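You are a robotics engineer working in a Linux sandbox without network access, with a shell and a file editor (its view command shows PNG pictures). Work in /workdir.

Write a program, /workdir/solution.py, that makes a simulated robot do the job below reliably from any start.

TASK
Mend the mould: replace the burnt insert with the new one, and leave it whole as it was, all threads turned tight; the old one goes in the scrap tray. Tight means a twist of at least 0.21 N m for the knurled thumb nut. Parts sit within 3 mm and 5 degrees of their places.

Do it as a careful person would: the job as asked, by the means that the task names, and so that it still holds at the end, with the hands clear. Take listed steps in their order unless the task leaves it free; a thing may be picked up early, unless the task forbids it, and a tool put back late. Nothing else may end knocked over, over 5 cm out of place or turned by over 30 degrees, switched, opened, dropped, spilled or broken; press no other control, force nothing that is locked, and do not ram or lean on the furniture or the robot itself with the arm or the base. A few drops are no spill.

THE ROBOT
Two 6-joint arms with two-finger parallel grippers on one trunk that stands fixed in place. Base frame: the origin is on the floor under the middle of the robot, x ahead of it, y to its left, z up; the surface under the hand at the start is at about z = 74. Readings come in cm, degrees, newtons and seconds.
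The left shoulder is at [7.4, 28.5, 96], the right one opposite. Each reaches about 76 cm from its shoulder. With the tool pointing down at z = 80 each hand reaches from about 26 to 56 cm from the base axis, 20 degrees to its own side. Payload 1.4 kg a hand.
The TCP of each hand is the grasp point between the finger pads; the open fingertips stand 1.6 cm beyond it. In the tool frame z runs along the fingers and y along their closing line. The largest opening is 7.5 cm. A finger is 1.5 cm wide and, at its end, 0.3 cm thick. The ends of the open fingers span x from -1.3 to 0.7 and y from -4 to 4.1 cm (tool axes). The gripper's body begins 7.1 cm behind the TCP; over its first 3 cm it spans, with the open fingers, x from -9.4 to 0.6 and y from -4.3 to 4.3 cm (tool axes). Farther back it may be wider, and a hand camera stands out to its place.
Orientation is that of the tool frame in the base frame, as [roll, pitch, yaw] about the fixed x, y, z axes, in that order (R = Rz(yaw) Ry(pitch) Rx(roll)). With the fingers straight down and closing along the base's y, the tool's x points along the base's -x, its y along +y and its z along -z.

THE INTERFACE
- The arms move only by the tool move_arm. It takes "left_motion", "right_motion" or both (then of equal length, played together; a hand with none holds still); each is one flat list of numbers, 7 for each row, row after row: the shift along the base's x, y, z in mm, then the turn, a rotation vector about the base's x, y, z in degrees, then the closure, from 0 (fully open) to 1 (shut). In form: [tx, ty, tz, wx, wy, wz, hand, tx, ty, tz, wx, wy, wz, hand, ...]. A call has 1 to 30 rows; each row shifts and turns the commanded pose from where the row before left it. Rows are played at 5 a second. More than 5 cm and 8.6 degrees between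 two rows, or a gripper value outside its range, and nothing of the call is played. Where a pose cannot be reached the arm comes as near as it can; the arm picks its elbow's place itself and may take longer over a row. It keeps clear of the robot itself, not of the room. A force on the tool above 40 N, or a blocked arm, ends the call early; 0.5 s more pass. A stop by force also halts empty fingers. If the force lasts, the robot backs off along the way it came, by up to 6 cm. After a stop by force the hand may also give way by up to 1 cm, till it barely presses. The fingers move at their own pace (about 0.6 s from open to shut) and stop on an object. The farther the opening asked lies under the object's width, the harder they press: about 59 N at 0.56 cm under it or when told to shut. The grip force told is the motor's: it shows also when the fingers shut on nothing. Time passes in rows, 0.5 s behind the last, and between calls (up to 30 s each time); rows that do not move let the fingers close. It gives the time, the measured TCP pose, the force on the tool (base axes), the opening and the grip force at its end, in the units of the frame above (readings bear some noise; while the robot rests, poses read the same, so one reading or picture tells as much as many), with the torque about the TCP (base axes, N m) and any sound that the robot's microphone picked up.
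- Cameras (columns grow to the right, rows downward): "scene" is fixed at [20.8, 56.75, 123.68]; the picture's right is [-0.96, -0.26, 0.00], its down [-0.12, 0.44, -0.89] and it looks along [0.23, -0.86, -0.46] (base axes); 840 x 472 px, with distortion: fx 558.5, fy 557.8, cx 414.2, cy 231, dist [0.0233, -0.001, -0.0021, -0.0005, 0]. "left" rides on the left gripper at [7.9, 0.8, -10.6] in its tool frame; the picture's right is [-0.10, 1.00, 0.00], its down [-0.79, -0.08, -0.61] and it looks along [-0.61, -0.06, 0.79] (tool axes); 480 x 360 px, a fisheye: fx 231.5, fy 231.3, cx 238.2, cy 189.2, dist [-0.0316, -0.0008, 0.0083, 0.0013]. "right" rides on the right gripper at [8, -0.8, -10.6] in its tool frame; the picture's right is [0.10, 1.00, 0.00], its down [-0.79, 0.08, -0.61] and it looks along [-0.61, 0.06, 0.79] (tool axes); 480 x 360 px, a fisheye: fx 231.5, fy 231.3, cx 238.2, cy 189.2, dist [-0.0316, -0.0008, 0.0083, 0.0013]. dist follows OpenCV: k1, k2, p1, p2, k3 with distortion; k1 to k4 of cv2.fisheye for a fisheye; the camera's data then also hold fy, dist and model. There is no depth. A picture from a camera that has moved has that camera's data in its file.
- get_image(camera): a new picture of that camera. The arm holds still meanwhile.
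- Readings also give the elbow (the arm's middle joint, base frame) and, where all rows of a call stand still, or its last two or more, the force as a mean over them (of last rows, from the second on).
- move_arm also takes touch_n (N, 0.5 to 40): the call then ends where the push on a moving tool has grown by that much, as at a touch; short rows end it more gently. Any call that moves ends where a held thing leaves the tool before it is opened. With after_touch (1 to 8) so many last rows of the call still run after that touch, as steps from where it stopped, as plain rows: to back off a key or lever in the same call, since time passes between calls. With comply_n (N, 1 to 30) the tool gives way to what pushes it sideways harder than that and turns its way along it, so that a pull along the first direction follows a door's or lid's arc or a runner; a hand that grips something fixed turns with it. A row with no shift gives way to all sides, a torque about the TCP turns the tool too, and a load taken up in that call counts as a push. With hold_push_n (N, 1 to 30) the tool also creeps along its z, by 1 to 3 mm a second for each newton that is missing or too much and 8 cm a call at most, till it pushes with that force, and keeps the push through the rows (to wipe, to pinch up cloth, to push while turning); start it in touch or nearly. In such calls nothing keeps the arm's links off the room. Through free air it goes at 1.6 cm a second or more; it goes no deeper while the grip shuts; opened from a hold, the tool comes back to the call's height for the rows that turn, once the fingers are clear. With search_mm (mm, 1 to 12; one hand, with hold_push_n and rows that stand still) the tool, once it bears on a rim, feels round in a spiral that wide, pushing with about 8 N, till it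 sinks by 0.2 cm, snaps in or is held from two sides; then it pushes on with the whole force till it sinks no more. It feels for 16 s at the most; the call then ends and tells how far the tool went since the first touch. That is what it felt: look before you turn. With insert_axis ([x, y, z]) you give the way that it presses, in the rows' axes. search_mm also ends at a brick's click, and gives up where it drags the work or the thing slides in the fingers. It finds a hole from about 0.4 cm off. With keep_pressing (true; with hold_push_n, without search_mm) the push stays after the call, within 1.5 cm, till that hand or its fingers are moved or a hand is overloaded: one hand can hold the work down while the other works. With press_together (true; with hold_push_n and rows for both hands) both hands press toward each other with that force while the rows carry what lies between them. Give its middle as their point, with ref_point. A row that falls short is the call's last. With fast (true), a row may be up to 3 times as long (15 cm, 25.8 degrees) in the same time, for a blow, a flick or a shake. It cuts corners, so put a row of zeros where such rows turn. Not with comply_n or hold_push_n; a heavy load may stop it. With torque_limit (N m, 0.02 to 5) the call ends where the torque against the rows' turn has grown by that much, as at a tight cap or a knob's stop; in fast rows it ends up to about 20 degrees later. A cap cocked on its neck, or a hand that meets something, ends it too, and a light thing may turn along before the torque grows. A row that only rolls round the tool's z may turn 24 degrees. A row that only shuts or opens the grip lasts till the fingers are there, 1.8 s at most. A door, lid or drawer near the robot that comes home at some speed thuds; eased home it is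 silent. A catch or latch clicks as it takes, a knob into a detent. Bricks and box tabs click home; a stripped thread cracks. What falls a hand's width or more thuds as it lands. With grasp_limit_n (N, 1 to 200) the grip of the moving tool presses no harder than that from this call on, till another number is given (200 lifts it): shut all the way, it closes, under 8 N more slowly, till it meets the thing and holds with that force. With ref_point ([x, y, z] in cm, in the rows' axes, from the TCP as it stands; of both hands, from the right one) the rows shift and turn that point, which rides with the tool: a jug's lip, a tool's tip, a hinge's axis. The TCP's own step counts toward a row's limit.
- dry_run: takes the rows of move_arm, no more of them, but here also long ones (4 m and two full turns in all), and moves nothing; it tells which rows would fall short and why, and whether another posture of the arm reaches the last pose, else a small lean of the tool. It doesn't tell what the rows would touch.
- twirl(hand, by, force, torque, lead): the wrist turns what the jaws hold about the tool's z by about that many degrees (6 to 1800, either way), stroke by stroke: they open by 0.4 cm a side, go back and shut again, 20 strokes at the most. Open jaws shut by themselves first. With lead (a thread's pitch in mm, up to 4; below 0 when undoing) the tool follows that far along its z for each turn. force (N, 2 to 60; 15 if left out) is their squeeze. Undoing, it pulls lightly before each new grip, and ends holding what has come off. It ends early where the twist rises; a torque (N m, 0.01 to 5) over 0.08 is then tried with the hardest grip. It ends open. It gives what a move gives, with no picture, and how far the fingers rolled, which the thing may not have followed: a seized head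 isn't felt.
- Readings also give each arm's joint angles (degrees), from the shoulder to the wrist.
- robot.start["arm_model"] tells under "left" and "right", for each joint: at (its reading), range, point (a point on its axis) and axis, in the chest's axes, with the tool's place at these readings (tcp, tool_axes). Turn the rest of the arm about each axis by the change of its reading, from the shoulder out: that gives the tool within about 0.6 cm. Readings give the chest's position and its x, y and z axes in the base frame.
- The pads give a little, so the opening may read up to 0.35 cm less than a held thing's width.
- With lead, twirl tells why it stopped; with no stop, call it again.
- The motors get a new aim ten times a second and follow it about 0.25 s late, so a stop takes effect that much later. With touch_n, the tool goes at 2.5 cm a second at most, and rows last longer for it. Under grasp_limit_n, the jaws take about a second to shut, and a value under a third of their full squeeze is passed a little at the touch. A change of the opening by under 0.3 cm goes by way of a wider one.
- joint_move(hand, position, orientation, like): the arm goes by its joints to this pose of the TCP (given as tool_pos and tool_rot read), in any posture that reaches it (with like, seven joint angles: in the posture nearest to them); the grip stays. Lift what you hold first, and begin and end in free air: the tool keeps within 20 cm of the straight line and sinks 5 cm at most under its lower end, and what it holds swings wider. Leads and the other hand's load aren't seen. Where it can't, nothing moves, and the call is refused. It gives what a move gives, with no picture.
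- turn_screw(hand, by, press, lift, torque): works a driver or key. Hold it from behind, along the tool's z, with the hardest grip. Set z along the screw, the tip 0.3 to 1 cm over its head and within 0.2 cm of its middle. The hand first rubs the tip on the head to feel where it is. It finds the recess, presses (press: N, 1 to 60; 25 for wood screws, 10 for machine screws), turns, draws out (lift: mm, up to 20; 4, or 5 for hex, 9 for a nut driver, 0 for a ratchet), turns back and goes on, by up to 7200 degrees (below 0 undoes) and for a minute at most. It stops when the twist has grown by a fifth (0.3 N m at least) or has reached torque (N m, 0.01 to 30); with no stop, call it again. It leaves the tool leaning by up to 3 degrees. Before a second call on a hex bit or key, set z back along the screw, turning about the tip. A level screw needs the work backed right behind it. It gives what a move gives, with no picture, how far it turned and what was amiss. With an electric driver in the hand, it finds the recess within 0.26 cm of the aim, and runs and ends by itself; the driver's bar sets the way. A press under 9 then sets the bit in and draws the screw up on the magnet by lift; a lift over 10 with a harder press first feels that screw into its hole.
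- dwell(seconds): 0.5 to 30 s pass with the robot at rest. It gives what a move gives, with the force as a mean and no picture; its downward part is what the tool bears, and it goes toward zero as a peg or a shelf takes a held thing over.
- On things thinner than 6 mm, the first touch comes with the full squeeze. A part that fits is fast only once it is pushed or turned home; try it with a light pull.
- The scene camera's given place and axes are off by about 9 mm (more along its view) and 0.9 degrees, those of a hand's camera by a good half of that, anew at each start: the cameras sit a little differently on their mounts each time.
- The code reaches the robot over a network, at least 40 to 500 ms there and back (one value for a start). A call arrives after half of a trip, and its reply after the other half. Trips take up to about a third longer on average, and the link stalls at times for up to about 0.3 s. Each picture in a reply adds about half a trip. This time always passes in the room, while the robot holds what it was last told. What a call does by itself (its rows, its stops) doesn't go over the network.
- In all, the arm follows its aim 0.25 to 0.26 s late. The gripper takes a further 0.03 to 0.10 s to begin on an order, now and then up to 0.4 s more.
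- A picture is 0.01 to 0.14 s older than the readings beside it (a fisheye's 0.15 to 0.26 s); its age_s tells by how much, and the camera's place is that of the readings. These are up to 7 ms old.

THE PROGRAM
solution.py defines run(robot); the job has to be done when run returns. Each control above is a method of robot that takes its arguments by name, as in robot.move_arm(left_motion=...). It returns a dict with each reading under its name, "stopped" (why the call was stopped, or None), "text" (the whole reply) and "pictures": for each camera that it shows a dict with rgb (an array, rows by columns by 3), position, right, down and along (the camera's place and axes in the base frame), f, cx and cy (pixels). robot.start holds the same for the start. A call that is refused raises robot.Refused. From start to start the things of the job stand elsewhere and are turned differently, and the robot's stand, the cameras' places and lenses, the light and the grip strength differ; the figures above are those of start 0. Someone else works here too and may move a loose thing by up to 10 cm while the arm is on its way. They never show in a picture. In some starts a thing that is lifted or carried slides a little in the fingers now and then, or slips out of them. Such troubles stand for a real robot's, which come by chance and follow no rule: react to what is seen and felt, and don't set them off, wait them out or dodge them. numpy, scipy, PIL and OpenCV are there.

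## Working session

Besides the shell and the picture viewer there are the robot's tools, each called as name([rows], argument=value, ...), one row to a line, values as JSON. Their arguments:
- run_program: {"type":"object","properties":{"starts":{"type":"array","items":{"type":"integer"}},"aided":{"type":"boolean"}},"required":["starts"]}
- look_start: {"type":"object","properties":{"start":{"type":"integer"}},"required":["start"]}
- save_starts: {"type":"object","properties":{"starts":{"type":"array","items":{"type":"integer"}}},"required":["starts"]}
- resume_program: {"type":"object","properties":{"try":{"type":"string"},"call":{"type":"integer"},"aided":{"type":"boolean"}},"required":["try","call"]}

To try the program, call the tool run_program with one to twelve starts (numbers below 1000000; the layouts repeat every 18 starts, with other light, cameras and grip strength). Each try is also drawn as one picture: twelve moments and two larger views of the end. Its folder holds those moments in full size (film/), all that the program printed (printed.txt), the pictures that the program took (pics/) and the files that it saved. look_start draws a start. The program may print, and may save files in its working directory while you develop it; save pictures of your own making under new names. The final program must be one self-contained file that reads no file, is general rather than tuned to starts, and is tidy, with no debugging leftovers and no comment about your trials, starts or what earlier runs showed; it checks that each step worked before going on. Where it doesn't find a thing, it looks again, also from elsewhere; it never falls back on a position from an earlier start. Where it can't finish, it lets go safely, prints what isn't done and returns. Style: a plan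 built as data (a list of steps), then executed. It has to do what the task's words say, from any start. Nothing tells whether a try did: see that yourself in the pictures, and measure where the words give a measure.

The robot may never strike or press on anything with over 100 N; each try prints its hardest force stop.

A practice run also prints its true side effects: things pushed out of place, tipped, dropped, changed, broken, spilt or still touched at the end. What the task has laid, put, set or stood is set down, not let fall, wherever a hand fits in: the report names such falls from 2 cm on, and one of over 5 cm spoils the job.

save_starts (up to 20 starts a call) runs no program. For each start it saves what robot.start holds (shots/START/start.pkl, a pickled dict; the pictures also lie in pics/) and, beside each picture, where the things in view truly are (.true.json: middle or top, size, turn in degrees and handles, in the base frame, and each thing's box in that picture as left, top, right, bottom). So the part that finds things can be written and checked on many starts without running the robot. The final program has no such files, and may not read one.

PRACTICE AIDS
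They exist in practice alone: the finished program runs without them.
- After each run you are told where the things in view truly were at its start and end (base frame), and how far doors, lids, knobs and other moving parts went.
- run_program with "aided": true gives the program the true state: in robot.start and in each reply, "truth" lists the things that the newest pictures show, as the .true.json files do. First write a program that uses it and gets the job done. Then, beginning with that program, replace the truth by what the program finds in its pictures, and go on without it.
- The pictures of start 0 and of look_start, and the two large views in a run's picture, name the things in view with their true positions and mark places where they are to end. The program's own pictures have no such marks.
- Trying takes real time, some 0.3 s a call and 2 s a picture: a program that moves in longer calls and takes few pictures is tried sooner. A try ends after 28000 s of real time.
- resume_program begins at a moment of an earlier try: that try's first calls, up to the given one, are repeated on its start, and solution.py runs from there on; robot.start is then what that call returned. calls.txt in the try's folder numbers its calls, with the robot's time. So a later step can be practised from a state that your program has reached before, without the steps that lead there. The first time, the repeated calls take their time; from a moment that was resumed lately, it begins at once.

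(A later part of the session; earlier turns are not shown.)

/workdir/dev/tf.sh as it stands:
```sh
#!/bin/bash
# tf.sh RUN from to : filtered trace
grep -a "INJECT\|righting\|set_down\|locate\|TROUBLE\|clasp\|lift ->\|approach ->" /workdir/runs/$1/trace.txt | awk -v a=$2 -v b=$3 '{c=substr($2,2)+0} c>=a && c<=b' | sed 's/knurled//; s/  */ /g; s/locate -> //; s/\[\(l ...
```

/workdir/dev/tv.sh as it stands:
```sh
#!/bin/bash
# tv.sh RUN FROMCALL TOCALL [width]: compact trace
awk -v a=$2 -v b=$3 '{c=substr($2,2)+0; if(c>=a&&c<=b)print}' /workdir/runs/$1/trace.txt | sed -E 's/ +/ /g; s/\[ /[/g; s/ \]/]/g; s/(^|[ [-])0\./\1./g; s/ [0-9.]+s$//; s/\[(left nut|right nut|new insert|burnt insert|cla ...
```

```bash
cd /workdir/dev; cat src/70_job.py; cat x_perch.py
```

```text
# ---------------------------------------------------------------- the job

Swing = namedtuple("Swing", "arm grip low high")
LIGHT_SQUEEZE, RUNNING_TWIST, FIRM_TWIST, TIGHT_TWIST = 0.4, 0.19, 0.33, 0.45


class Mender(Worker):
    """The steps of the job. Each looks at how things stand, so it can be run again after a trouble,
    and raises Trouble unless it has seen that it worked."""

    # ---- working at a stud

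    def swing_for(self, nut):
        """The hand and grip that give the longest strokes round a nut's stud, and their ends."""
        home, yaws, best = self.scene.home(nut), span(180, 5), (0, None)
        for arm in self.arms:
            middle = arm.chain.bearing(home) - heading(home)
            easy = self.effort(arm, nut, self.on_stud(nut, middle + yaws, THREAD_LENGTH), NUT.grips) < 15
            for grip, usable in zip(NUT.grips, easy.T):
                runs = [list(run) for ok, run in itertools.groupby(range(len(yaws)), lambda i: usable[i]) if ok]
                low, high = yaws[max(runs, key=len)][[0, -1]] + (5, -5) if runs else (0, 0)
                low, high = max(low, (low + high) / 2 - 100), min(high, (low + high) / 2 + 100)
                swing = Swing(arm, grip, middle + low, middle + high)
                merit = high - low - (180 - lean(grip)) - 0.3 * norm(home[:2, 3] - arm.chain.points[0, :2])
                if merit > best[0] and high - low > 50:
                    best = merit, swing
        if best[1] is None:
            raise Trouble(f"no hand can turn the {nut.name}")
        return best[1]

    def on_stud(self, nut, yaw, rise):
        return self.scene.home(nut) @ shift(z=rise) @ spin(yaw)

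    def stroke(self, nut, swing, start, end, rise, press=0.0, lead=PITCH):
        """The aims of a stroke round the stud, which rises by lead for each turn."""
        yaws = np.linspace(start, end, int(abs(end - start) / 15) + 2)
        return swing.arm.aims(self.on_stud(nut, yaws, rise + (yaws - start) / 360 * lead) @ swing.grip, press)

    def swing_back(self, nut, swing, start, end, rise):
        arm, back = swing.arm, self.stroke(nut, swing, start, end, rise, lead=0)
        arm.move([back[0], 2 * NUT_RADIUS + 1.05, *back[1:], *arm.circling(back[-1], 0.25, 4)], 1.5, 17, fast=True)

    def study(self, nut, swing, start, end):
        """Look at the mould from along a stroke, so that the hand will keep to the stud's axis.
        Gives the views."""
        self.make_way(swing.arm)
        swing.arm.move([2 * NUT_RADIUS + PLAY])
        views = []
        for yaw in (start, (start + end) / 2, end):
            self.travel(swing.arm, self.on_stud(nut, yaw, HOVER + THREAD_LENGTH) @ swing.grip)
            views.append(self.look(swing.arm))
        return views

    def check_nut(self, nut, swing, start, end):
        """How high the nut stands on its stud, as seen from along a stroke."""
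        rises = [self.scene.measure_rise(view, nut) for view in self.study(nut, swing, start, end)]
        rises = [rise for rise in rises if rise is not None]
        if not rises:
            nut.lose()
            raise Trouble(f"the {nut.name} is not seen on its stud")
        self.scene.put_home(nut, np.median(rises))
        return np.median(rises)

    def reach_for(self, nut, swing, start, end):
        """Bring the fingers round a nut on its stud, at the start of a stroke. Gives its rise."""
        rise = max(self.check_nut(nut, swing, end, start), 0)
        nut.pose = self.on_stud(nut, start, rise)
        self.approach(swing.arm, nut, swing.grip)
        return rise

    def run_off(self, nut):
        """Turn a nut up its stud till it can be lifted off, and stand it on the table."""
        arm, grip, low, high = swing = self.swing_for(nut)
        rise = self.reach_for(nut, swing, low, high)
        rise *= rise > 0.2
        for count in range(int(10 * 360 / (high - low))):
            self.clasp(arm, nut, grip)
            arm.move(self.stroke(nut, swing, low, high, rise, -0.15), 1.0, 16, fast=True)
            rise = min(rise + (high - low) / 360 * PITCH, THREAD_LENGTH)
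            nut.pose = self.on_stud(nut, high, rise)
            if rise > THREAD_LENGTH - 0.08 and self.lift(arm, nut, grip, 2.4):
                return self.park(arm)
            self.swing_back(nut, swing, high, low, rise)
            if count == 0:
                self.look(arm)
        raise Trouble(f"the {nut.name} does not come off")

    def start_nut(self, nut, swing):
        """Set a loose nut on its stud and give it a first stroke. It is let go only if it stays on."""
        arm, grip, low, high = swing
        self.stand_up(nut)
        self.study(nut, swing, low, high)
        loose = self.on_stud(nut, high, THREAD_LENGTH)
        self.fetch(nut, loose[None], [0], [arm], grip[None])
        self.seat(arm, loose, STUD_TIP_Z - NUT_Z - THREAD_LENGTH)
        held = swing._replace(grip=inverse(arm.hold))
        arm.move(self.stroke(nut, held, high, low, THREAD_LENGTH, PRESS, 0), 1.0, 16, fast=True)
        self.look(arm, touching=True)
        miss = gap(loose, nut.pose)
        if norm(miss[:2]) > 0.45 or not -0.5 < miss[2] < 0.3:
            raise Trouble(f"the {nut.name} has left its stud")
        arm.carry(None)
        self.scene.put_home(nut, THREAD_LENGTH)
        self.swing_back(nut, swing, low, high, THREAD_LENGTH)

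    def tighten(self, nut, swing, rise):
        """Turn on in small steps with the hardest grip. True once the twist is that of a tight nut,
        or is firm and grows no more because the fingers slip."""
        arm, twists = swing.arm, []
        self.clasp(arm, nut, swing.grip)
        for yaw in np.arange(swing.high - 6, max(swing.high - 73, swing.low), -6):
            aim = arm.aims(self.on_stud(nut, yaw, rise) @ swing.grip)[0]
            arm.move([aim] * 4)
            twists.append(arm.twist)
            if twists[-1] > TIGHT_TWIST or len(twists) > 3 and min(twists[-4:]) > FIRM_TWIST:
                print(f"The {nut.name} is turned with {twists[-1]:.2f} N m.")
                self.open_up(arm, 2 * NUT_RADIUS + PLAY)
                return True
        self.swing_back(nut, swing, yaw, swing.high, rise)
        return False

    # ---- working at the tray

    def in_tray(self, thing):
        self.find(self.scene.tray)
        self.find(thing)
        place = apply(inverse(self.scene.tray.pose) @ thing.pose, thing.shape.middle)
        return np.abs(place[:2]).max() < 4.7 and place[2] < 3.3

    def tray_places(self, thing, like):
        """Poses on the tray's floor for a thing that leans like a given pose, with the cost of each."""
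        shape, tray = thing.shape, self.scene.tray
        x, y, yaw = grid(span(2, 1), span(2, 1), np.arange(0, 360, 15)).T
        frames = shape.grounded(shift(x, y) @ spin(yaw) @ pose(axes=like[:3, :3]) @ shift(*-shape.middle), 0.4)
        inside = np.abs(apply(frames, shape.points)[..., :2]).max((1, 2)) < 4.5
        frames = tray.pose @ frames[inside]
        room = self.scene.heights([thing, tray], 0).elbowroom(apply(frames, shape.filling))
        return frames, 1.5 * np.hypot(x, y)[inside] + 20 * np.maximum(0.8 - room, 0)

    # ---- the steps

    def survey(self):
        for arm in self.arms[::-1]:
            self.rest(arm)
        for arm in self.arms:
            for y, tilt in ((34, -15), (24, -20), (40, -8)):
                self.travel(arm, shift(27, y * arm.outward, TABLE_Z + 18) @ hand_down(0, tilt))
                if arm.calibrate():
                    break
            self.rest(arm)
        for arm, goal in self.outlooks():
            self.look_from(arm, goal)
        if not self.scene.burnt.found:
            raise Trouble("no mould with a burnt insert is to be seen")
        self.find(self.scene.spare)
        self.find(self.scene.tray)
        self.scene.foreign = ~self.scene.bare

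    def unscrew(self, name):
        nut = self.scene.named(name)
        self.find(nut)
        if nut.fitted:
            self.run_off(nut)
        self.stand_up(nut)

    def lay_aside(self, name):
        self.stand_up(self.scene.named(name))

    def scrap(self, name):
        thing, tray, leg = self.scene.named(name), self.scene.tray, NO_LEG
        if self.in_tray(thing):
            return
        if not (thing.fitted or self.scene.stands(thing)):
            leg = self.best_leg(thing, self.arms, thing.shape.odd_grips, *self.tray_places(thing, thing.pose))
        if leg.arm:
            self.take(thing, leg)
        else:
            leg = self.fetch(thing, *self.tray_places(thing, np.eye(4)), self.arms, thing.shape.grips)
        arm, goal = leg.arm, leg.goal
        self.travel(arm, shift(z=4.2) @ goal @ inverse(arm.hold))
        if not self.scene.locate(self.look(arm), tray, least=FAIR - 0.1):
            tray.doubt()
            raise Trouble("the scrap tray is not where it was")
        frames, costs = self.tray_places(thing, goal)
        costs += self.effort(arm, thing, frames, inverse(arm.hold)[None])[:, 0] + 0.05 * norm(gap(goal, frames)[:, 3:])
        if not np.isfinite(costs).any():
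            raise Trouble("the scrap tray is out of this hand's reach")
        self.set_down(arm, frames[costs.argmin()])
        if not self.in_tray(thing):
            raise Trouble(f"the {thing.name} is not in the tray")

    def fit(self, name, entry):
        scene, thing = self.scene, self.scene.named(name)
        self.find(thing)
        if not scene.at_home(thing):
            leg = self.fetch(thing, scene.home(thing)[None], [0], self.arms, thing.shape.grips)
            self.seat(leg.arm, leg.goal, entry)
            self.let_go(leg.arm)
            self.find(thing)
            if not scene.at_home(thing):
                raise Trouble(f"the {thing.name} does not sit in its place")
        scene.put_home(thing)

    def screw_on(self, name):
        nut = self.scene.named(name)
        self.find(nut)
        arm, grip, low, high = swing = self.swing_for(nut)
        if nut.fitted:
            rise = self.reach_for(nut, swing, high, low)
        else:
            self.start_nut(nut, swing)
            rise = THREAD_LENGTH
        to_go = rise
        for _ in range(int(10 * 360 / (high - low))):
            self.clasp(arm, nut, grip, LIGHT_SQUEEZE)
            press = PRESS if rise > THREAD_LENGTH - 0.2 else 0.1
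            arm.move(self.stroke(nut, swing, high, low, rise, press), 1.0, 16, fast=True)
            to_go -= (high - low) / 360 * PITCH
            rise, down = max(to_go, 0.1), to_go < 0 or arm.twist > RUNNING_TWIST
            self.swing_back(nut, swing, low, high, rise)
            if down and self.tighten(nut, swing, rise):
                if self.check_nut(nut, swing, high, low) < 0.22:
                    return
                self.run_off(nut)
                raise Trouble(f"the {nut.name} jammed on its way down")
        raise Trouble(f"the {nut.name} does not get tight")

    def withdraw(self):
        self.recover()
        for arm in self.arms:
            self.rest(arm)


Step = namedtuple("Step", "aim action arguments")
PLAN = [
    Step("find the mould, the new insert and the tray", Mender.survey, ()),
    Step("take off the right nut", Mender.unscrew, ("right nut",)),
    Step("take off the left nut", Mender.unscrew, ("left nut",)),
    Step("lift off the clamp bar", Mender.lay_aside, ("clamp bar",)),
    Step("put the burnt insert in the scrap tray", Mender.scrap, ("burnt insert",)),
    Step("fit the new insert", Mender.fit, ("new insert", BLOCK_Z - SEAT_Z)),
    Step("put the clamp bar back", Mender.fit, ("clamp bar", STUD_TIP_Z - BAR_Z)),
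    Step("screw the left nut tight", Mender.screw_on, ("left nut",)),
    Step("screw the right nut tight", Mender.screw_on, ("right nut",)),
    Step("take the hands away", Mender.withdraw, ()),
]
LET_GO = Step("let go", Mender.abandon, ())
ATTEMPTS = 14


def carry_out(mender, step, attempts=ATTEMPTS):
    for attempt in range(attempts):
        try:
            if attempt:
                mender.recover()
            step.action(mender, *step.arguments)
            return True
        except (Trouble, ValueError, IndexError) as trouble:  # a picture may also defeat the fitting
            print(f"Trying to {step.aim}: {trouble}.")
    return False


def run(robot):
    mender = Mender(robot)
    for number, step in enumerate(PLAN):
        if not carry_out(mender, step):
            if not carry_out(mender, PLAN[-1], 2):
                carry_out(mender, LET_GO, 1)
                carry_out(mender, PLAN[-1], 2)
            print("Not done: " + "; ".join(left.aim for left in PLAN[number:-1] or PLAN[-1:]) + ".")
            return
    print("The mould is mended.")
# ---- experiment: drop inserts on the block near their pocket, to practise the recovery
PE={}
_skirt=Worker.skirt
def skirt(self,arm,tool):
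    t=arm.load
    if t.colour in DULL and PE.get(t.name,0)<1:
        PE[t.name]=PE.get(t.name,0)+1
        rng=np.random.default_rng(int(abs(self.link.robot.start['right_tool_pos'][0]*1e5))+len(t.name))
        now=arm.tool@arm.hold; at=apply(self.scene.home(t),np.array([rng.uniform(-2.5,.6),rng.uniform(-3,3),0]))
        axes=(spin(rng.uniform(-15,15))@turn(0,rng.uniform(-10,10))@turn(1,rng.uniform(-10,10))@(tool@arm.hold))[:3,:3]
        goal=t.shape.grounded(pose(at,axes)@shift(*-t.shape.middle),TABLE_Z+BLOCK_Z+2.2)
        self.travel(arm,goal@inverse(arm.hold)); tr('INJECT',t.name,pz(arm.tool@arm.hold))
        o=arm.opening; arm.play([o+2.2]*4+[o])
        t.pose=arm.tool@arm.hold; t.lose(); arm.carry(None); raise Trouble(f'the {t.name} was let go for practice')
    _skirt(self,arm,tool)
Worker.skirt=skirt
```

```bash
cd /workdir/dev; for s in 389 397; do echo == $s; cat ../runs/035_start$s/printed.txt | cut -c1-130 | head -30; ./tf.sh 035_start$s 0 9999 170 | grep -a -A45 "INJECT new" | head -50; done
```

```text
== 389
Trying to put the burnt insert in the scrap tray: the burnt insert was let go for practice.
Trying to fit the new insert: the new insert was let go for practice.
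Trying to fit the new insert: the new insert is not where it was.
Trying to fit the new insert: the new insert is not where it was.
Trying to fit the new insert: the new insert lies otherwise than it was seen before.
Trying to fit the new insert: the new insert is not where it was.
Trying to fit the new insert: the new insert is not where it was.
Trying to fit the new insert: the new insert is not where it was.
Trying to fit the new insert: the new insert is not where it was.
Trying to fit the new insert: the new insert is not where it was.
Trying to fit the new insert: the new insert is not where it was.
Trying to fit the new insert: the new insert is not where it was.
Trying to fit the new insert: the new insert is not where it was.
Trying to fit the new insert: the new insert is not where it was.
Trying to fit the new insert: the new insert is not where it was.
FAILED at fit the new insert
c236 INJECT new insert [42.63 -9.35 81.03] yaw 3 tilt 5
c237 TROUBLE the new insert was let go for practice
c241 new insert True 0.77 < W0.68 W0.80 T0.32 L0.30 L0.87 L0.46>  [34.3, -3.4, 76.0] yaw -165.0 tilt 180 est-true [ 0.1 0.11 -0.14] lean 178.0]
c243 new insert True 0.81 < A0.84 P0.59 W0.92 W0.85 L0.23 L0.77>  [34.3, -3.4, 76.0] yaw -165.0 tilt 180 est-true [ 0.02 0.2 -0.5 ] lean 177.4]
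c243 righting -> new insert left cost 152.7 from [33.98 -3.13 76.88] yaw 1 tilt 10 to [41.71 30.11 76.88] yaw -39 tilt 10 lean 177>177
c247 new insert True 0.87 < A0.91 W0.72 L0.22 L0.17 A0.85>  [34.3, -3.4, 76.0] yaw -165.0 tilt 180 est-true [ 0.16 0.02 -0.13] lean 178.0]
c249 new insert True 0.87 < A0.91 W0.62 T0.64 L0.16 A0.91 L0.77>  [34.3, -3.4, 76.0] yaw -165.0 tilt 180 est-true [ 0.1 0.03 -0.1 ] lean 174.2]
c252 new insert True 0.89 < A0.85 W0.79 T0.77 L0.16 A0.92 L0.75>  [34.3, -3.4, 76.0] yaw -165.0 tilt 180 est-true [ 0.2 0.01 -0.21] lean 177.6]
c256 new insert True 0.90 < A0.86 W0.64 T0.64 A0.93 L0.67>  [34.3, -3.4, 76.0] yaw -165.0 tilt 180 est-true [ 0.13 0.01 -0.12] lean 174.2]
c260 new insert True 0.87 < A0.90 W0.80 T0.73 L0.20 A0.88 L0.81>  [34.3, -3.4, 76.0] yaw -165.0 tilt 180 est-true [ 0.07 -0.01 -0.07] lean 173.4]
c261 approach -> miss [ 0.12 0. 0.01 -0.17 -0.28 0.07]
c262 clasp -> w 5.19 54.1N  [34.4, -3.4, 76.0] yaw -166.0 tilt 180 est-true [-0.03 -0.01 -0.07] lean 173.4]
c264 lift -> True  [34.4, -3.4, 78.5] yaw -166.0 tilt 180 est-true [ 0.13 0.06 -0.08] lean 178.4]
c264 set_down new insert [42. 30. 78.07] yaw -114 tilt 2
c270 new insert False 0.00 < P0.30 T0.22 T0.25 L0.63 L0.15 L0.34 L0.41>  [42.5, 30.1, 76.0] yaw 142.0 tilt 180 est-true [-0.16 -0.39 0.86] lean 177.5]
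c273 left nut passing True 0.93 < T0.93 T0.28 T0.44>  [37.8, 9.9, 75.0] yaw -37.0 tilt 0 est-true [0.03 0.1 0.06] lean 0.1]
c273 new insert True 0.86 < P0.70 L0.90>  [42.5, 30.1, 76.0] yaw 142.0 tilt 180 est-true [ 0.06 0.06 -0.16] lean 178.2]
c273 righting -> new insert left cost 68.1 from [41.25 28.89 77.09] yaw 52 tilt 47 to [42.5 30.87 78.08] yaw -120 tilt -42 lean 178>90
c276 new insert True 0.84 < A0.87 A0.60>  [42.5, 30.1, 76.0] yaw 142.0 tilt 180 est-true [-0.07 0.02 -0.06] lean 179.1]
c278 new insert True 0.77 < A0.80>  [42.5, 30.1, 76.0] yaw 142.0 tilt 180 est-true [ 0.13 0.2 -0.11] lean 178.3]
c280 new insert True 0.74 < A0.77 A0.40>  [42.5, 30.1, 76.0] yaw 142.0 tilt 180 est-true [ 0.04 0.25 -0.11] lean 177.6]
c281 approach -> miss [ 0.09 -0.02 -0.01 -0.13 -0.24 -0.06]
c282 clasp -> w 3.2 44.3N  [42.5, 30.2, 76.0] yaw 143.0 tilt 180 est-true [ 0.04 0.15 -0.11] lean 177.6]
c284 lift -> True  [42.3, 30.0, 78.6] yaw 143.0 tilt 179 est-true [0.13 0.34 0.09] lean 178.0]
c284 set_down new insert [42. 30. 76.3] yaw 60 tilt 90
c292 new insert True 0.88 < N0.64 A0.95>  [43.3, 31.4, 76.3] yaw -30.0 tilt 90 est-true [ 0.16 0.24 -0.44] lean 90.4]
c292 righting -> new insert left cost 17.4 from [42.73 30.88 78.11] yaw -120 tilt -42 to [42.64 35.14 76.99] yaw -40 tilt 48 lean 90>0
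c295 new insert True 0.92 < A0.95 N0.67 A0.94>  [43.3, 31.4, 76.3] yaw -30.0 tilt 90 est-true [ 0.12 0.22 -0.5 ] lean 90.6]
c297 new insert True 0.90 < A0.93 N0.68 A0.93>  [43.3, 31.4, 76.3] yaw -30.0 tilt 90 est-true [ 0.1 0.22 -0.5 ] lean 91.4]
c298 approach -> miss [ 0.2 -0.22 0.15 -0.03 -0.45 -0.26]
c299 clasp -> w 3.2 54.3N  [43.2, 31.5, 76.3] yaw -30.0 tilt 90 est-true [ 0.2 0.12 -0.5 ] lean 91.4]
c301 lift -> True  [43.1, 31.4, 78.8] yaw -30.0 tilt 91 est-true [ 0.12 0.27 -0.32] lean 90.4]
c301 set_down new insert [44. 34. 74.] yaw -40 tilt -0
c310 new insert False 0.00 < P0.33 T0.20 L0.67 L0.23>  [44.3, 34.7, 76.0] yaw 52.0 tilt 180 est-true [ 0.2 -0.81 -0.89] lean 0.7]
c313 new insert True 0.76 < L0.84>  [44.3, 34.7, 76.0] yaw 52.0 tilt 180 est-true [-0.06 -0.16 -0.18] lean 178.3]
c315 new insert True 0.90 < A0.94>  [44.3, 34.7, 76.0] yaw 52.0 tilt 180 est-true [ 0.27 -0.18 -0.91] lean 177.0]
c315 righting -> new insert left cost 72.6 from [43.84 34.09 77.01] yaw 52 tilt 51 to [41.62 31.05 76.38] yaw -70 tilt -36 lean 177>90
c318 new insert False 0.90 <>  [44.3, 34.7, 76.0] yaw 52.0 tilt 180 est-true [ 0.27 -0.18 0.1 ] lean 177.0]
c318 TROUBLE the new insert is not where it was
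c322 new insert True 0.84 < A0.87>  [44.3, 34.7, 76.0] yaw 52.0 tilt 180 est-true [ 0.22 -0.16 -0.73] lean 178.1]
c322 righting -> new insert left cost 68.3 from [42.87 35.78 77.1 ] yaw -38 tilt 46 to [42.5 30.87 78.08] yaw -120 tilt -42 lean 178>90
c325 new insert False 0.85 < A0.73>  [44.3, 34.7, 76.0] yaw 52.0 tilt 180 est-true [ 0.22 -0.16 0.06] lean 178.1]
c325 TROUBLE the new insert is not where it was
c329 scrap tray passing True 0.88 < N0.88> [scrap tray true [51.4, 12.0, 75.5] yaw 117.0 tilt 0 est-true [ 0.19 -1.01 -0.13] lean 0.3]
c329 left nut passing True 0.96 < N0.97 N0.46>  [37.8, 9.9, 75.0] yaw -37.0 tilt 0 est-true [ 0.27 -0.76 -0.08] lean 0.3]
c329 new insert True 0.88 < A0.46 A0.91>  [44.3, 34.7, 76.0] yaw 52.0 tilt 180 est-true [ 0.44 -0.69 -0.79] lean 177.5]
== 397
Trying to put the burnt insert in the scrap tray: the burnt insert was let go for practice.
Trying to fit the new insert: the new insert was let go for practice.
Trying to fit the new insert: the new insert does not come up.
Trying to fit the new insert: the new insert lies otherwise than it was seen before.
Trying to fit the new insert: the new insert is not where it was.
Trying to fit the new insert: the new insert is not where it was.
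Trying to fit the new insert: the new insert is not where it was.
Trying to fit the new insert: the new insert is not where it was.
Trying to fit the new insert: the new insert is not where it was.
Trying to fit the new insert: the new insert is not where it was.
Trying to fit the new insert: the new insert is not where it was.
Trying to fit the new insert: the new insert is not where it was.
Trying to fit the new insert: the fingers did not close on the new insert.
Trying to fit the new insert: the new insert is not where it was.
done
c242 INJECT new insert [ 44.55 -13.13 81.01] yaw 12 tilt 4
c243 TROUBLE the new insert was let go for practice
c247 new insert True 0.81 < W0.90 W0.75 T0.38 L0.47 A0.48>  [44.4, -11.7, 78.7] yaw -90.0 tilt 44 est-true [ 0.26 0.22 -0.27] lean 43.7]
c249 new insert True 0.89 < A0.92 P0.64 W0.96 W0.86 T0.55 A0.67 L0.38>  [44.4, -11.7, 78.7] yaw -90.0 tilt 44 est-true [-0.01 0.28 -0.26] lean 44.4]
c249 righting -> new insert right cost 28.4 from [ 44.32 -10.08 80.14] yaw -75 tilt 10 to [ 39.49 -33.77 78.25] yaw 85 tilt 10 lean 44>44
c252 new insert True 0.89 < A0.93 W0.91 W0.83>  [44.4, -11.7, 78.7] yaw -90.0 tilt 44 est-true [ 0. -0.03 -0.26] lean 38.4]
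c254 new insert True 0.87 < A0.90 W0.87 W0.80>  [44.4, -11.7, 78.7] yaw -90.0 tilt 44 est-true [ 0.05 -0.09 -0.32] lean 39.9]
c255 approach -> miss [-0.04 0.04 -0.2 -0.05 0.31 -0.11]
c256 clasp -> w 3.92 51.9N  [44.4, -11.8, 78.8] yaw -83.0 tilt 46 est-true [ 0.05 0.01 -0.42] lean 39.9]
c258 lift -> False  [44.4, -11.8, 78.9] yaw -84.0 tilt 45 est-true [ 0.05 0.01 -0.52] lean 39.9]
c258 TROUBLE the new insert does not come up
c262 new insert True 0.72 < W0.84 W0.78 T0.37 L0.46 A0.45>  [44.4, -11.8, 78.7] yaw -90.0 tilt 47 est-true [-0.28 -0.72 1.23] lean 106.7]
c264 new insert True 0.93 < A0.96 W0.92 W0.87 T0.51 A0.60 L0.44 L0.37>  [44.4, -11.8, 78.7] yaw -90.0 tilt 47 est-true [-0.67 -0.54 0.68] lean 110.4]
c264 righting -> new insert right cost 22.7 from [ 43.78 -12.95 80.74] yaw 89 tilt 50 to [ 39.77 -33.35 78.18] yaw 109 tilt -40 lean 110>20
c267 new insert True 0.74 < A0.62 P0.68 W0.83 W0.49 A0.67 L0.30>  [44.4, -11.8, 78.7] yaw -90.0 tilt 47 est-true [-0.39 -0.93 0.64] lean 149.9]
c267 TROUBLE the new insert lies otherwise than it was seen before
c271 new insert True 0.77 < W0.89 W0.81 T0.27 L0.46 A0.49>  [44.4, -11.8, 78.7] yaw -90.0 tilt 47 est-true [ 0.34 0.25 -0.28] lean 46.4]
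c273 new insert True 0.87 < A0.89 W0.96 W0.86 T0.48 A0.62 L0.41 L0.13>  [44.4, -11.8, 78.7] yaw -90.0 tilt 47 est-true [-0.26 -1.14 1.35] lean 89.1]
c273 righting -> new insert right cost 26.7 from [ 42.86 -12.69 81.34] yaw -2 tilt 40 to [ 40.21 -35.43 77.33] yaw -82 tilt -42 lean 89>0
c276 new insert False 0.87 < P0.22 W0.48 W0.33 T0.48 T0.26 A0.57 L0.34>  [44.4, -11.8, 78.7] yaw -90.0 tilt 47 est-true [-0.26 -1.14 1.35] lean 89.1]
c276 TROUBLE the new insert is not where it was
c280 new insert True 0.82 < W0.92 W0.78 T0.25 T0.38 L0.49 A0.46>  [44.4, -11.8, 78.7] yaw -90.0 tilt 47 est-true [ 0.29 0.24 -0.26] lean 46.1]
c282 new insert True 0.86 < A0.88 W0.96 W0.84 T0.55 A0.71 L0.40>  [44.4, -11.8, 78.7] yaw -90.0 tilt 47 est-true [-0.26 -1.23 1.36] lean 89.1]
c282 righting -> new insert right cost 32.6 from [ 42.87 -12.78 81.35] yaw -1 tilt 40 to [ 40.22 -35.43 77.33] yaw -81 tilt -42 lean 89>0
c285 new insert False 0.86 < W0.47 W0.28 T0.43 A0.63>  [44.4, -11.8, 78.7] yaw -90.0 tilt 47 est-true [-0.26 -1.23 1.36] lean 89.1]
c285 TROUBLE the new insert is not where it was
c289 new insert True 0.78 < W0.88 W0.78 T0.25 T0.38 L0.49 A0.46>  [44.4, -11.8, 78.7] yaw -90.0 tilt 47 est-true [ 0.34 0.25 -0.31] lean 46.0]
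c291 new insert True 0.85 < A0.84 P0.64 W0.95 W0.86 T0.60 A0.71 L0.41>  [44.4, -11.8, 78.7] yaw -90.0 tilt 47 est-true [-0.25 -1.21 1.39] lean 88.9]
c291 righting -> new insert right cost 38.6 from [ 42.88 -12.76 81.39] yaw -1 tilt 40 to [ 40.22 -35.43 77.33] yaw -81 tilt -42 lean 89>0
c294 new insert False 0.85 < W0.47 W0.32 T0.50 T0.21 A0.55 L0.38>  [44.4, -11.8, 78.7] yaw -90.0 tilt 47 est-true [-0.25 -1.21 1.39] lean 88.9]
c294 TROUBLE the new insert is not where it was
c298 new insert True 0.82 < W0.92 W0.75 T0.43 L0.51 A0.46>  [44.4, -11.8, 78.7] yaw -90.0 tilt 47 est-true [ 0.32 0.25 -0.29] lean 45.9]
c300 new insert True 0.87 < A0.87 P0.64 W0.96 W0.88 T0.50 A0.70 L0.41>  [44.4, -11.8, 78.7] yaw -90.0 tilt 47 est-true [-0.26 -1.21 1.42] lean 89.1]
c300 righting -> new insert right cost 44.6 from [ 42.86 -12.76 81.41] yaw -1 tilt 40 to [ 40.22 -35.43 77.33] yaw -81 tilt -42 lean 89>0
c303 new insert False 0.87 < W0.47 W0.28 T0.50 T0.26 A0.64 L0.25>  [44.4, -11.8, 78.7] yaw -90.0 tilt 47 est-true [-0.26 -1.21 1.42] lean 89.1]
c303 TROUBLE the new insert is not where it was
c307 new insert True 0.81 < W0.91 W0.76 T0.39 L0.49 A0.53>  [44.4, -11.8, 78.7] yaw -90.0 tilt 47 est-true [ 0.26 0.21 -0.22] lean 45.9]
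c309 new insert True 0.87 < A0.85 P0.65 W0.96 W0.91 T0.61 A0.72 L0.37>  [44.4, -11.8, 78.7] yaw -90.0 tilt 47 est-true [-0.26 -1.22 1.4 ] lean 89.2]
c309 righting -> new insert right cost 50.6 from [ 42.86 -12.77 81.38] yaw -1 tilt 40 to [ 40.22 -35.42 77.33] yaw -81 tilt -42 lean 89>0
c312 new insert False 0.87 < W0.48 W0.29 T0.49 A0.61>  [44.4, -11.8, 78.7] yaw -90.0 tilt 47 est-true [-0.26 -1.22 1.4 ] lean 89.2]
c312 TROUBLE the new insert is not where it was
c316 new insert True 0.80 < W0.90 W0.79 T0.34 L0.50 A0.44>  [44.4, -11.8, 78.7] yaw -90.0 tilt 47 est-true [ 0.3 0.23 -0.27] lean 46.0]
c318 new insert True 0.85 < A0.87 P0.63 W0.95 W0.87 T0.54 A0.69 L0.41>  [44.4, -11.8, 78.7] yaw -90.0 tilt 47 est-true [-0.26 -1.22 1.41] lean 88.8]
c318 righting -> new insert right cost 56.5 from [ 42.87 -12.77 81.41] yaw -1 tilt 40 to [ 40.22 -35.43 77.33] yaw -81 tilt -42 lean 89>0
c321 new insert False 0.85 < W0.48 W0.56 T0.48 A0.61>  [44.4, -11.8, 78.7] yaw -90.0 tilt 47 est-true [-0.26 -1.22 1.41] lean 88.8]
c321 TROUBLE the new insert is not where it was
```

```bash
cd /workdir/dev; cat pv.py | head -30; python3 pv.py 035_start389 310 330 3; ./tv.sh 035_start389 309 326 230
```

```text
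import sys,glob
from PIL import Image,ImageDraw
def pics(run):
    d=f'/workdir/runs/{run}'
    n=lambda f:int(f.split('/')[-1].split('_')[0])
    fs=[f for f in sorted(glob.glob(d+'/pics/*.png'),key=n) if n(f)>0]
    cs=[(int(l.split()[0]),float(l.split()[1])) for l in open(d+'/calls.txt') if 'get_image' in l]
    return list(zip(cs,fs))
if __name__=='__main__':
    run,a,b=sys.argv[1],int(sys.argv[2]),int(sys.argv[3]); cols=int(sys.argv[4]) if len(sys.argv)>4 else 5; st=int(sys.argv[5]) if len(sys.argv)>5 else 1
    P=[p for p in pics(run) if a<=p[0][0]<=b][::st][:cols*(cols-1)]
    W=1600//cols; H=W*3//4
    S=Image.new('RGB',(W*cols,H*((len(P)+cols-1)//cols)))
    for k,((c,t),f) in enumerate(P):
        im=Image.open(f).convert('RGB').resize((W,H)); ImageDraw.Draw(im).text((4,4),f'call {c} {t:.0f}s '+f.split('/')[-1],fill='yellow'); S.paste(im,(k%cols*W,k//cols*H))
    S.save('/tmp/s.png')
c310 look l [42.78 34.67 78.85] yaw -41 tilt 48 .74/249 [-.01 -.29 .01 .27 .03 -.27]
c310 locate -> new insert False .00 < P0.33 T0.20 L0.67 L0.23> [T [44.3, 34.7, 76.0] yaw 52.0 tilt 180 est-true [.2 -.81 -.89] lean .7]
c313 look l [40.19 33.89 86.94] yaw 6 tilt 12 1.00/84 [-.03 .25 -.15 .57 .19 .11]
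c313 locate -> new insert True .76 < L0.84> [T [44.3, 34.7, 76.0] yaw 52.0 tilt 180 est-true [-.06 -.16 -.18] lean 178.3]
c315 look l [43.44 33.76 88.97] yaw 56 tilt 12 None [. . . . . .]
c315 locate -> new insert True .90 < A0.94> [T [44.3, 34.7, 76.0] yaw 52.0 tilt 180 est-true [.27 -.18 -.91] lean 177.0]
c315 righting -> new insert left cost 72.6 from [43.84 34.09 77.01] yaw 52 tilt 51 to [41.62 31.05 76.38] yaw -70 tilt -36 lean 177>90
c315 approach new insert
c318 look l [44.01 34.09 80.42] yaw 52 tilt 51 None [. . . . . .]
c318 locate -> new insert False .90 <> [T [44.3, 34.7, 76.0] yaw 52.0 tilt 180 est-true [.27 -.18 .1] lean 177.0]
c318 TROUBLE the new insert is not where it was
c318 recover 
c322 look l [40.35 34.26 87.18] yaw 7 tilt 12 None [. . . . . .]
c322 locate -> new insert True .84 < A0.87> [T [44.3, 34.7, 76.0] yaw 52.0 tilt 180 est-true [.22 -.16 -.73] lean 178.1]
c322 righting -> new insert left cost 68.3 from [42.87 35.78 77.1] yaw -38 tilt 46 to [42.5 30.87 78.08] yaw -120 tilt -42 lean 178>90
c322 approach new insert
c325 look l [44.99 34.43 81.45] yaw -35 tilt 50 .66/244 [1.99 -1.37 .83 -7.28 .18 2.94]
c325 locate -> new insert False .85 < A0.73> [T [44.3, 34.7, 76.0] yaw 52.0 tilt 180 est-true [.22 -.16 .06] lean 178.1]
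c325 TROUBLE the new insert is not where it was
c325 recover 
```

View /tmp/s.png

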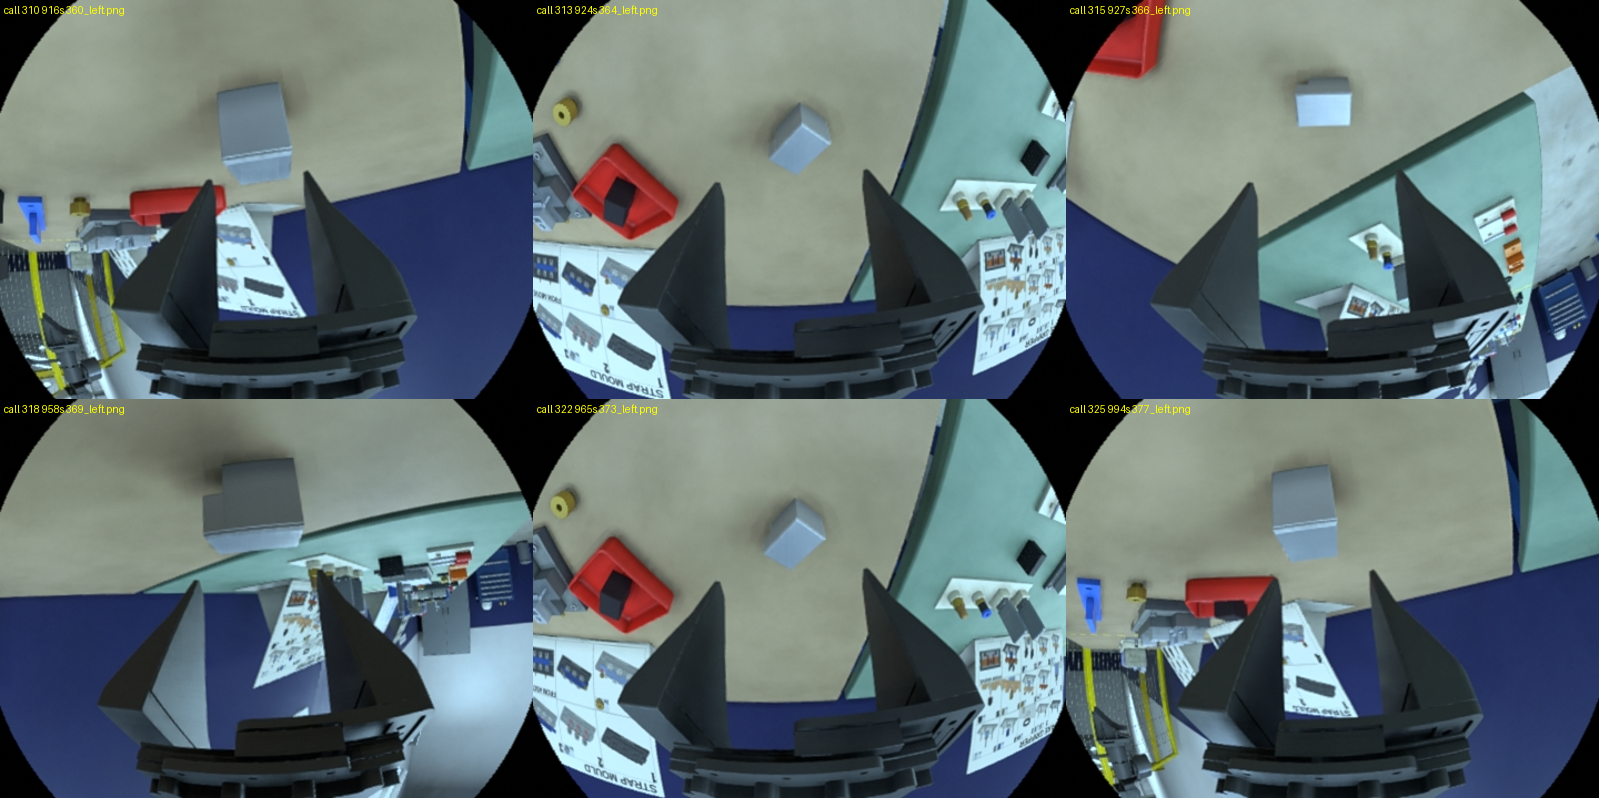

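```bash
cd /workdir/dev; for s in 398 399; do echo == $s; cat ../runs/035_start$s/printed.txt | cut -c1-130 | uniq -c | head -20; done;  ./tf.sh 035_start398 0 9999 190 | grep -a -A32 "INJECT" | head -40
```

```text
== 398
      1 Trying to put the burnt insert in the scrap tray: the burnt insert was let go for practice.
      1 Trying to put the burnt insert in the scrap tray: the burnt insert lies otherwise than it was seen before.
      1 Trying to put the burnt insert in the scrap tray: the fingers met something on the way down to the burnt insert.
     11 Trying to put the burnt insert in the scrap tray: the place for the burnt insert is taken.
      1 FAILED at put the burnt insert in the scrap tray
      3 Trying to take the hands away: the place for the burnt insert is taken.
      1 Trying to take the hands away: the burnt insert slipped out of the fingers.
== 399
      1 Trying to take off the left nut: something is in the way under the left nut.
      1 Trying to put the burnt insert in the scrap tray: the burnt insert was let go for practice.
      1 Trying to put the burnt insert in the scrap tray: something is in the way under the burnt insert.
      1 Trying to put the burnt insert in the scrap tray: the right arm stopped in row 5 (right hand): the force on the tool passed its li
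      2 Trying to put the burnt insert in the scrap tray: the burnt insert slipped out of the fingers.
      1 Trying to put the burnt insert in the scrap tray: the burnt insert lies otherwise than it was seen before.
      1 Trying to fit the new insert: the new insert was let go for practice.
      1 Trying to fit the new insert: the fingers met something on the way down to the new insert.
      1 Trying to fit the new insert: the new insert lies otherwise than it was seen before.
      1 Trying to fit the new insert: the new insert is not where it was.
      1 Trying to fit the new insert: the fingers met something on the way down to the new insert.
      2 Trying to fit the new insert: the new insert is not where it was.
      1 Trying to fit the new insert: the new insert lies otherwise than it was seen before.
      5 Trying to fit the new insert: the new insert is not where it was.
      1 Trying to fit the new insert: the fingers met something on the way down to the new insert.
      1 FAILED at fit the new insert
c187 INJECT burnt insert [41.59 -3.77 80.03] yaw 3 tilt 8
c188 TROUBLE the burnt insert was let go for practice
c192 burnt insert False 0.00 < W0.62 W0.66 T0.66 T0.16 T0.29 L0.30 L0.72 L0.23 L0.32>  [34.3, -8.2, 76.1] yaw 180.0 tilt 84 est-true [8.56 3.26 7.67] lean 7.6]
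c194 burnt insert True 0.70 < P0.63 W0.80 W0.74 T0.74 T0.15 A0.89 L0.39 L0.17>  [34.3, -8.2, 76.1] yaw 180.0 tilt 84 est-true [0.26 0.15 0.96] lean 11.5]
c196 burnt insert True 0.86 < A0.89 W0.57 W0.45 T0.63 T0.18 T0.17 L0.77 L0.21 L0.20>  [34.3, -8.2, 76.1] yaw 180.0 tilt 84 est-true [0.72 0.68 1.19] lean 13.5]
c196 righting -> burnt insert right cost 13.5 from [34.66 -7.64 78.1 ] yaw -8 tilt 10 to [ 42.13 -36.13 77.37] yaw -68 tilt 10 lean 13>13
c200 burnt insert True 0.74 < A0.71 P0.66 W0.76 W0.64 T0.57 A0.80 L0.37>  [34.3, -8.2, 76.1] yaw 180.0 tilt 84 est-true [ 0.22 -0.01 -0.17] lean 88.1]
c200 TROUBLE the burnt insert lies otherwise than it was seen before
c203 burnt insert True 0.81 < T0.73 A0.87 L0.73>  [34.3, -8.2, 76.1] yaw 180.0 tilt 84 est-true [ 0.61 0.36 -0.22] lean 83.9]
c205 burnt insert True 0.87 < A0.90 W0.56 W0.57 T0.79 T0.46 L0.84 L0.26 L0.50>  [34.3, -8.2, 76.1] yaw 180.0 tilt 84 est-true [ 0.02 0.12 -0.22] lean 83.7]
c205 righting -> burnt insert right cost 56.0 from [34.28 -8.56 76.94] yaw 90 tilt 10 to [ 43.55 -34.83 76.94] yaw -70 tilt 10 lean 84>84
c208 burnt insert True 0.85 < A0.88 W0.56 W0.43 T0.71 T0.41 L0.78 L0.48>  [34.3, -8.2, 76.1] yaw 180.0 tilt 84 est-true [ 0.04 0.03 -0.07] lean 83.1]
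c210 burnt insert True 0.85 < A0.88 W0.56 W0.57 T0.73 T0.36 L0.81 L0.49>  [34.3, -8.2, 76.1] yaw 180.0 tilt 84 est-true [ 0.04 0.08 -0.08] lean 82.8]
c211 TROUBLE the fingers met something on the way down to the burnt insert
c215 burnt insert True 0.91 < T0.57 T0.76 T0.40 A0.94 L0.76 L0.54>  [34.3, -8.3, 76.1] yaw 180.0 tilt 84 est-true [ 0.2 0.21 -0.17] lean 84.2]
c215 righting -> burnt insert right cost 58.0 from [34.17 -8.28 76.95] yaw 3 tilt 10 to [ 44.11 -35.54 76.95] yaw -117 tilt 10 lean 84>84
c218 burnt insert True 0.80 < A0.84 P0.56 W0.55 W0.47 T0.46 T0.28 A0.77 L0.36>  [34.3, -8.3, 76.1] yaw 180.0 tilt 84 est-true [ 0.2 0.15 -0.16] lean 83.0]
c221 burnt insert True 0.79 < A0.82 P0.37 W0.50 W0.40 T0.29 A0.71 L0.34>  [34.3, -8.3, 76.1] yaw 180.0 tilt 84 est-true [ 0.54 0.18 -0.41] lean 84.6]
c222 approach -> miss [-0.01 -0. -0.02 -0.1 0.05 -0.07]
c223 clasp -> w 3.99 54.1N  [33.5, -8.2, 76.3] yaw 175.0 tilt 89 est-true [ 1.34 0.08 -0.61] lean 84.6]
c225 lift -> True  [33.2, -8.3, 78.9] yaw 179.0 tilt 90 est-true [ 1.45 0.13 -0.64] lean 84.4]
c225 set_down burnt insert [ 42. -36. 75.93] yaw 153 tilt -9
c227 TROUBLE the place for the burnt insert is taken
c228 set_down burnt insert [ 32. -40. 75.6] yaw 105 tilt -0
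c230 TROUBLE the place for the burnt insert is taken
c231 set_down burnt insert [ 44. -42. 75.6] yaw 105 tilt -0
c233 TROUBLE the place for the burnt insert is taken
c234 set_down burnt insert [ 56. -42. 75.6] yaw 135 tilt -0
c236 TROUBLE the place for the burnt insert is taken
c237 set_down burnt insert [ 38. -40. 75.6] yaw 120 tilt -0
c239 TROUBLE the place for the burnt insert is taken
c240 set_down burnt insert [ 46. -36. 75.6] yaw 120 tilt -0
c242 TROUBLE the place for the burnt insert is taken
```

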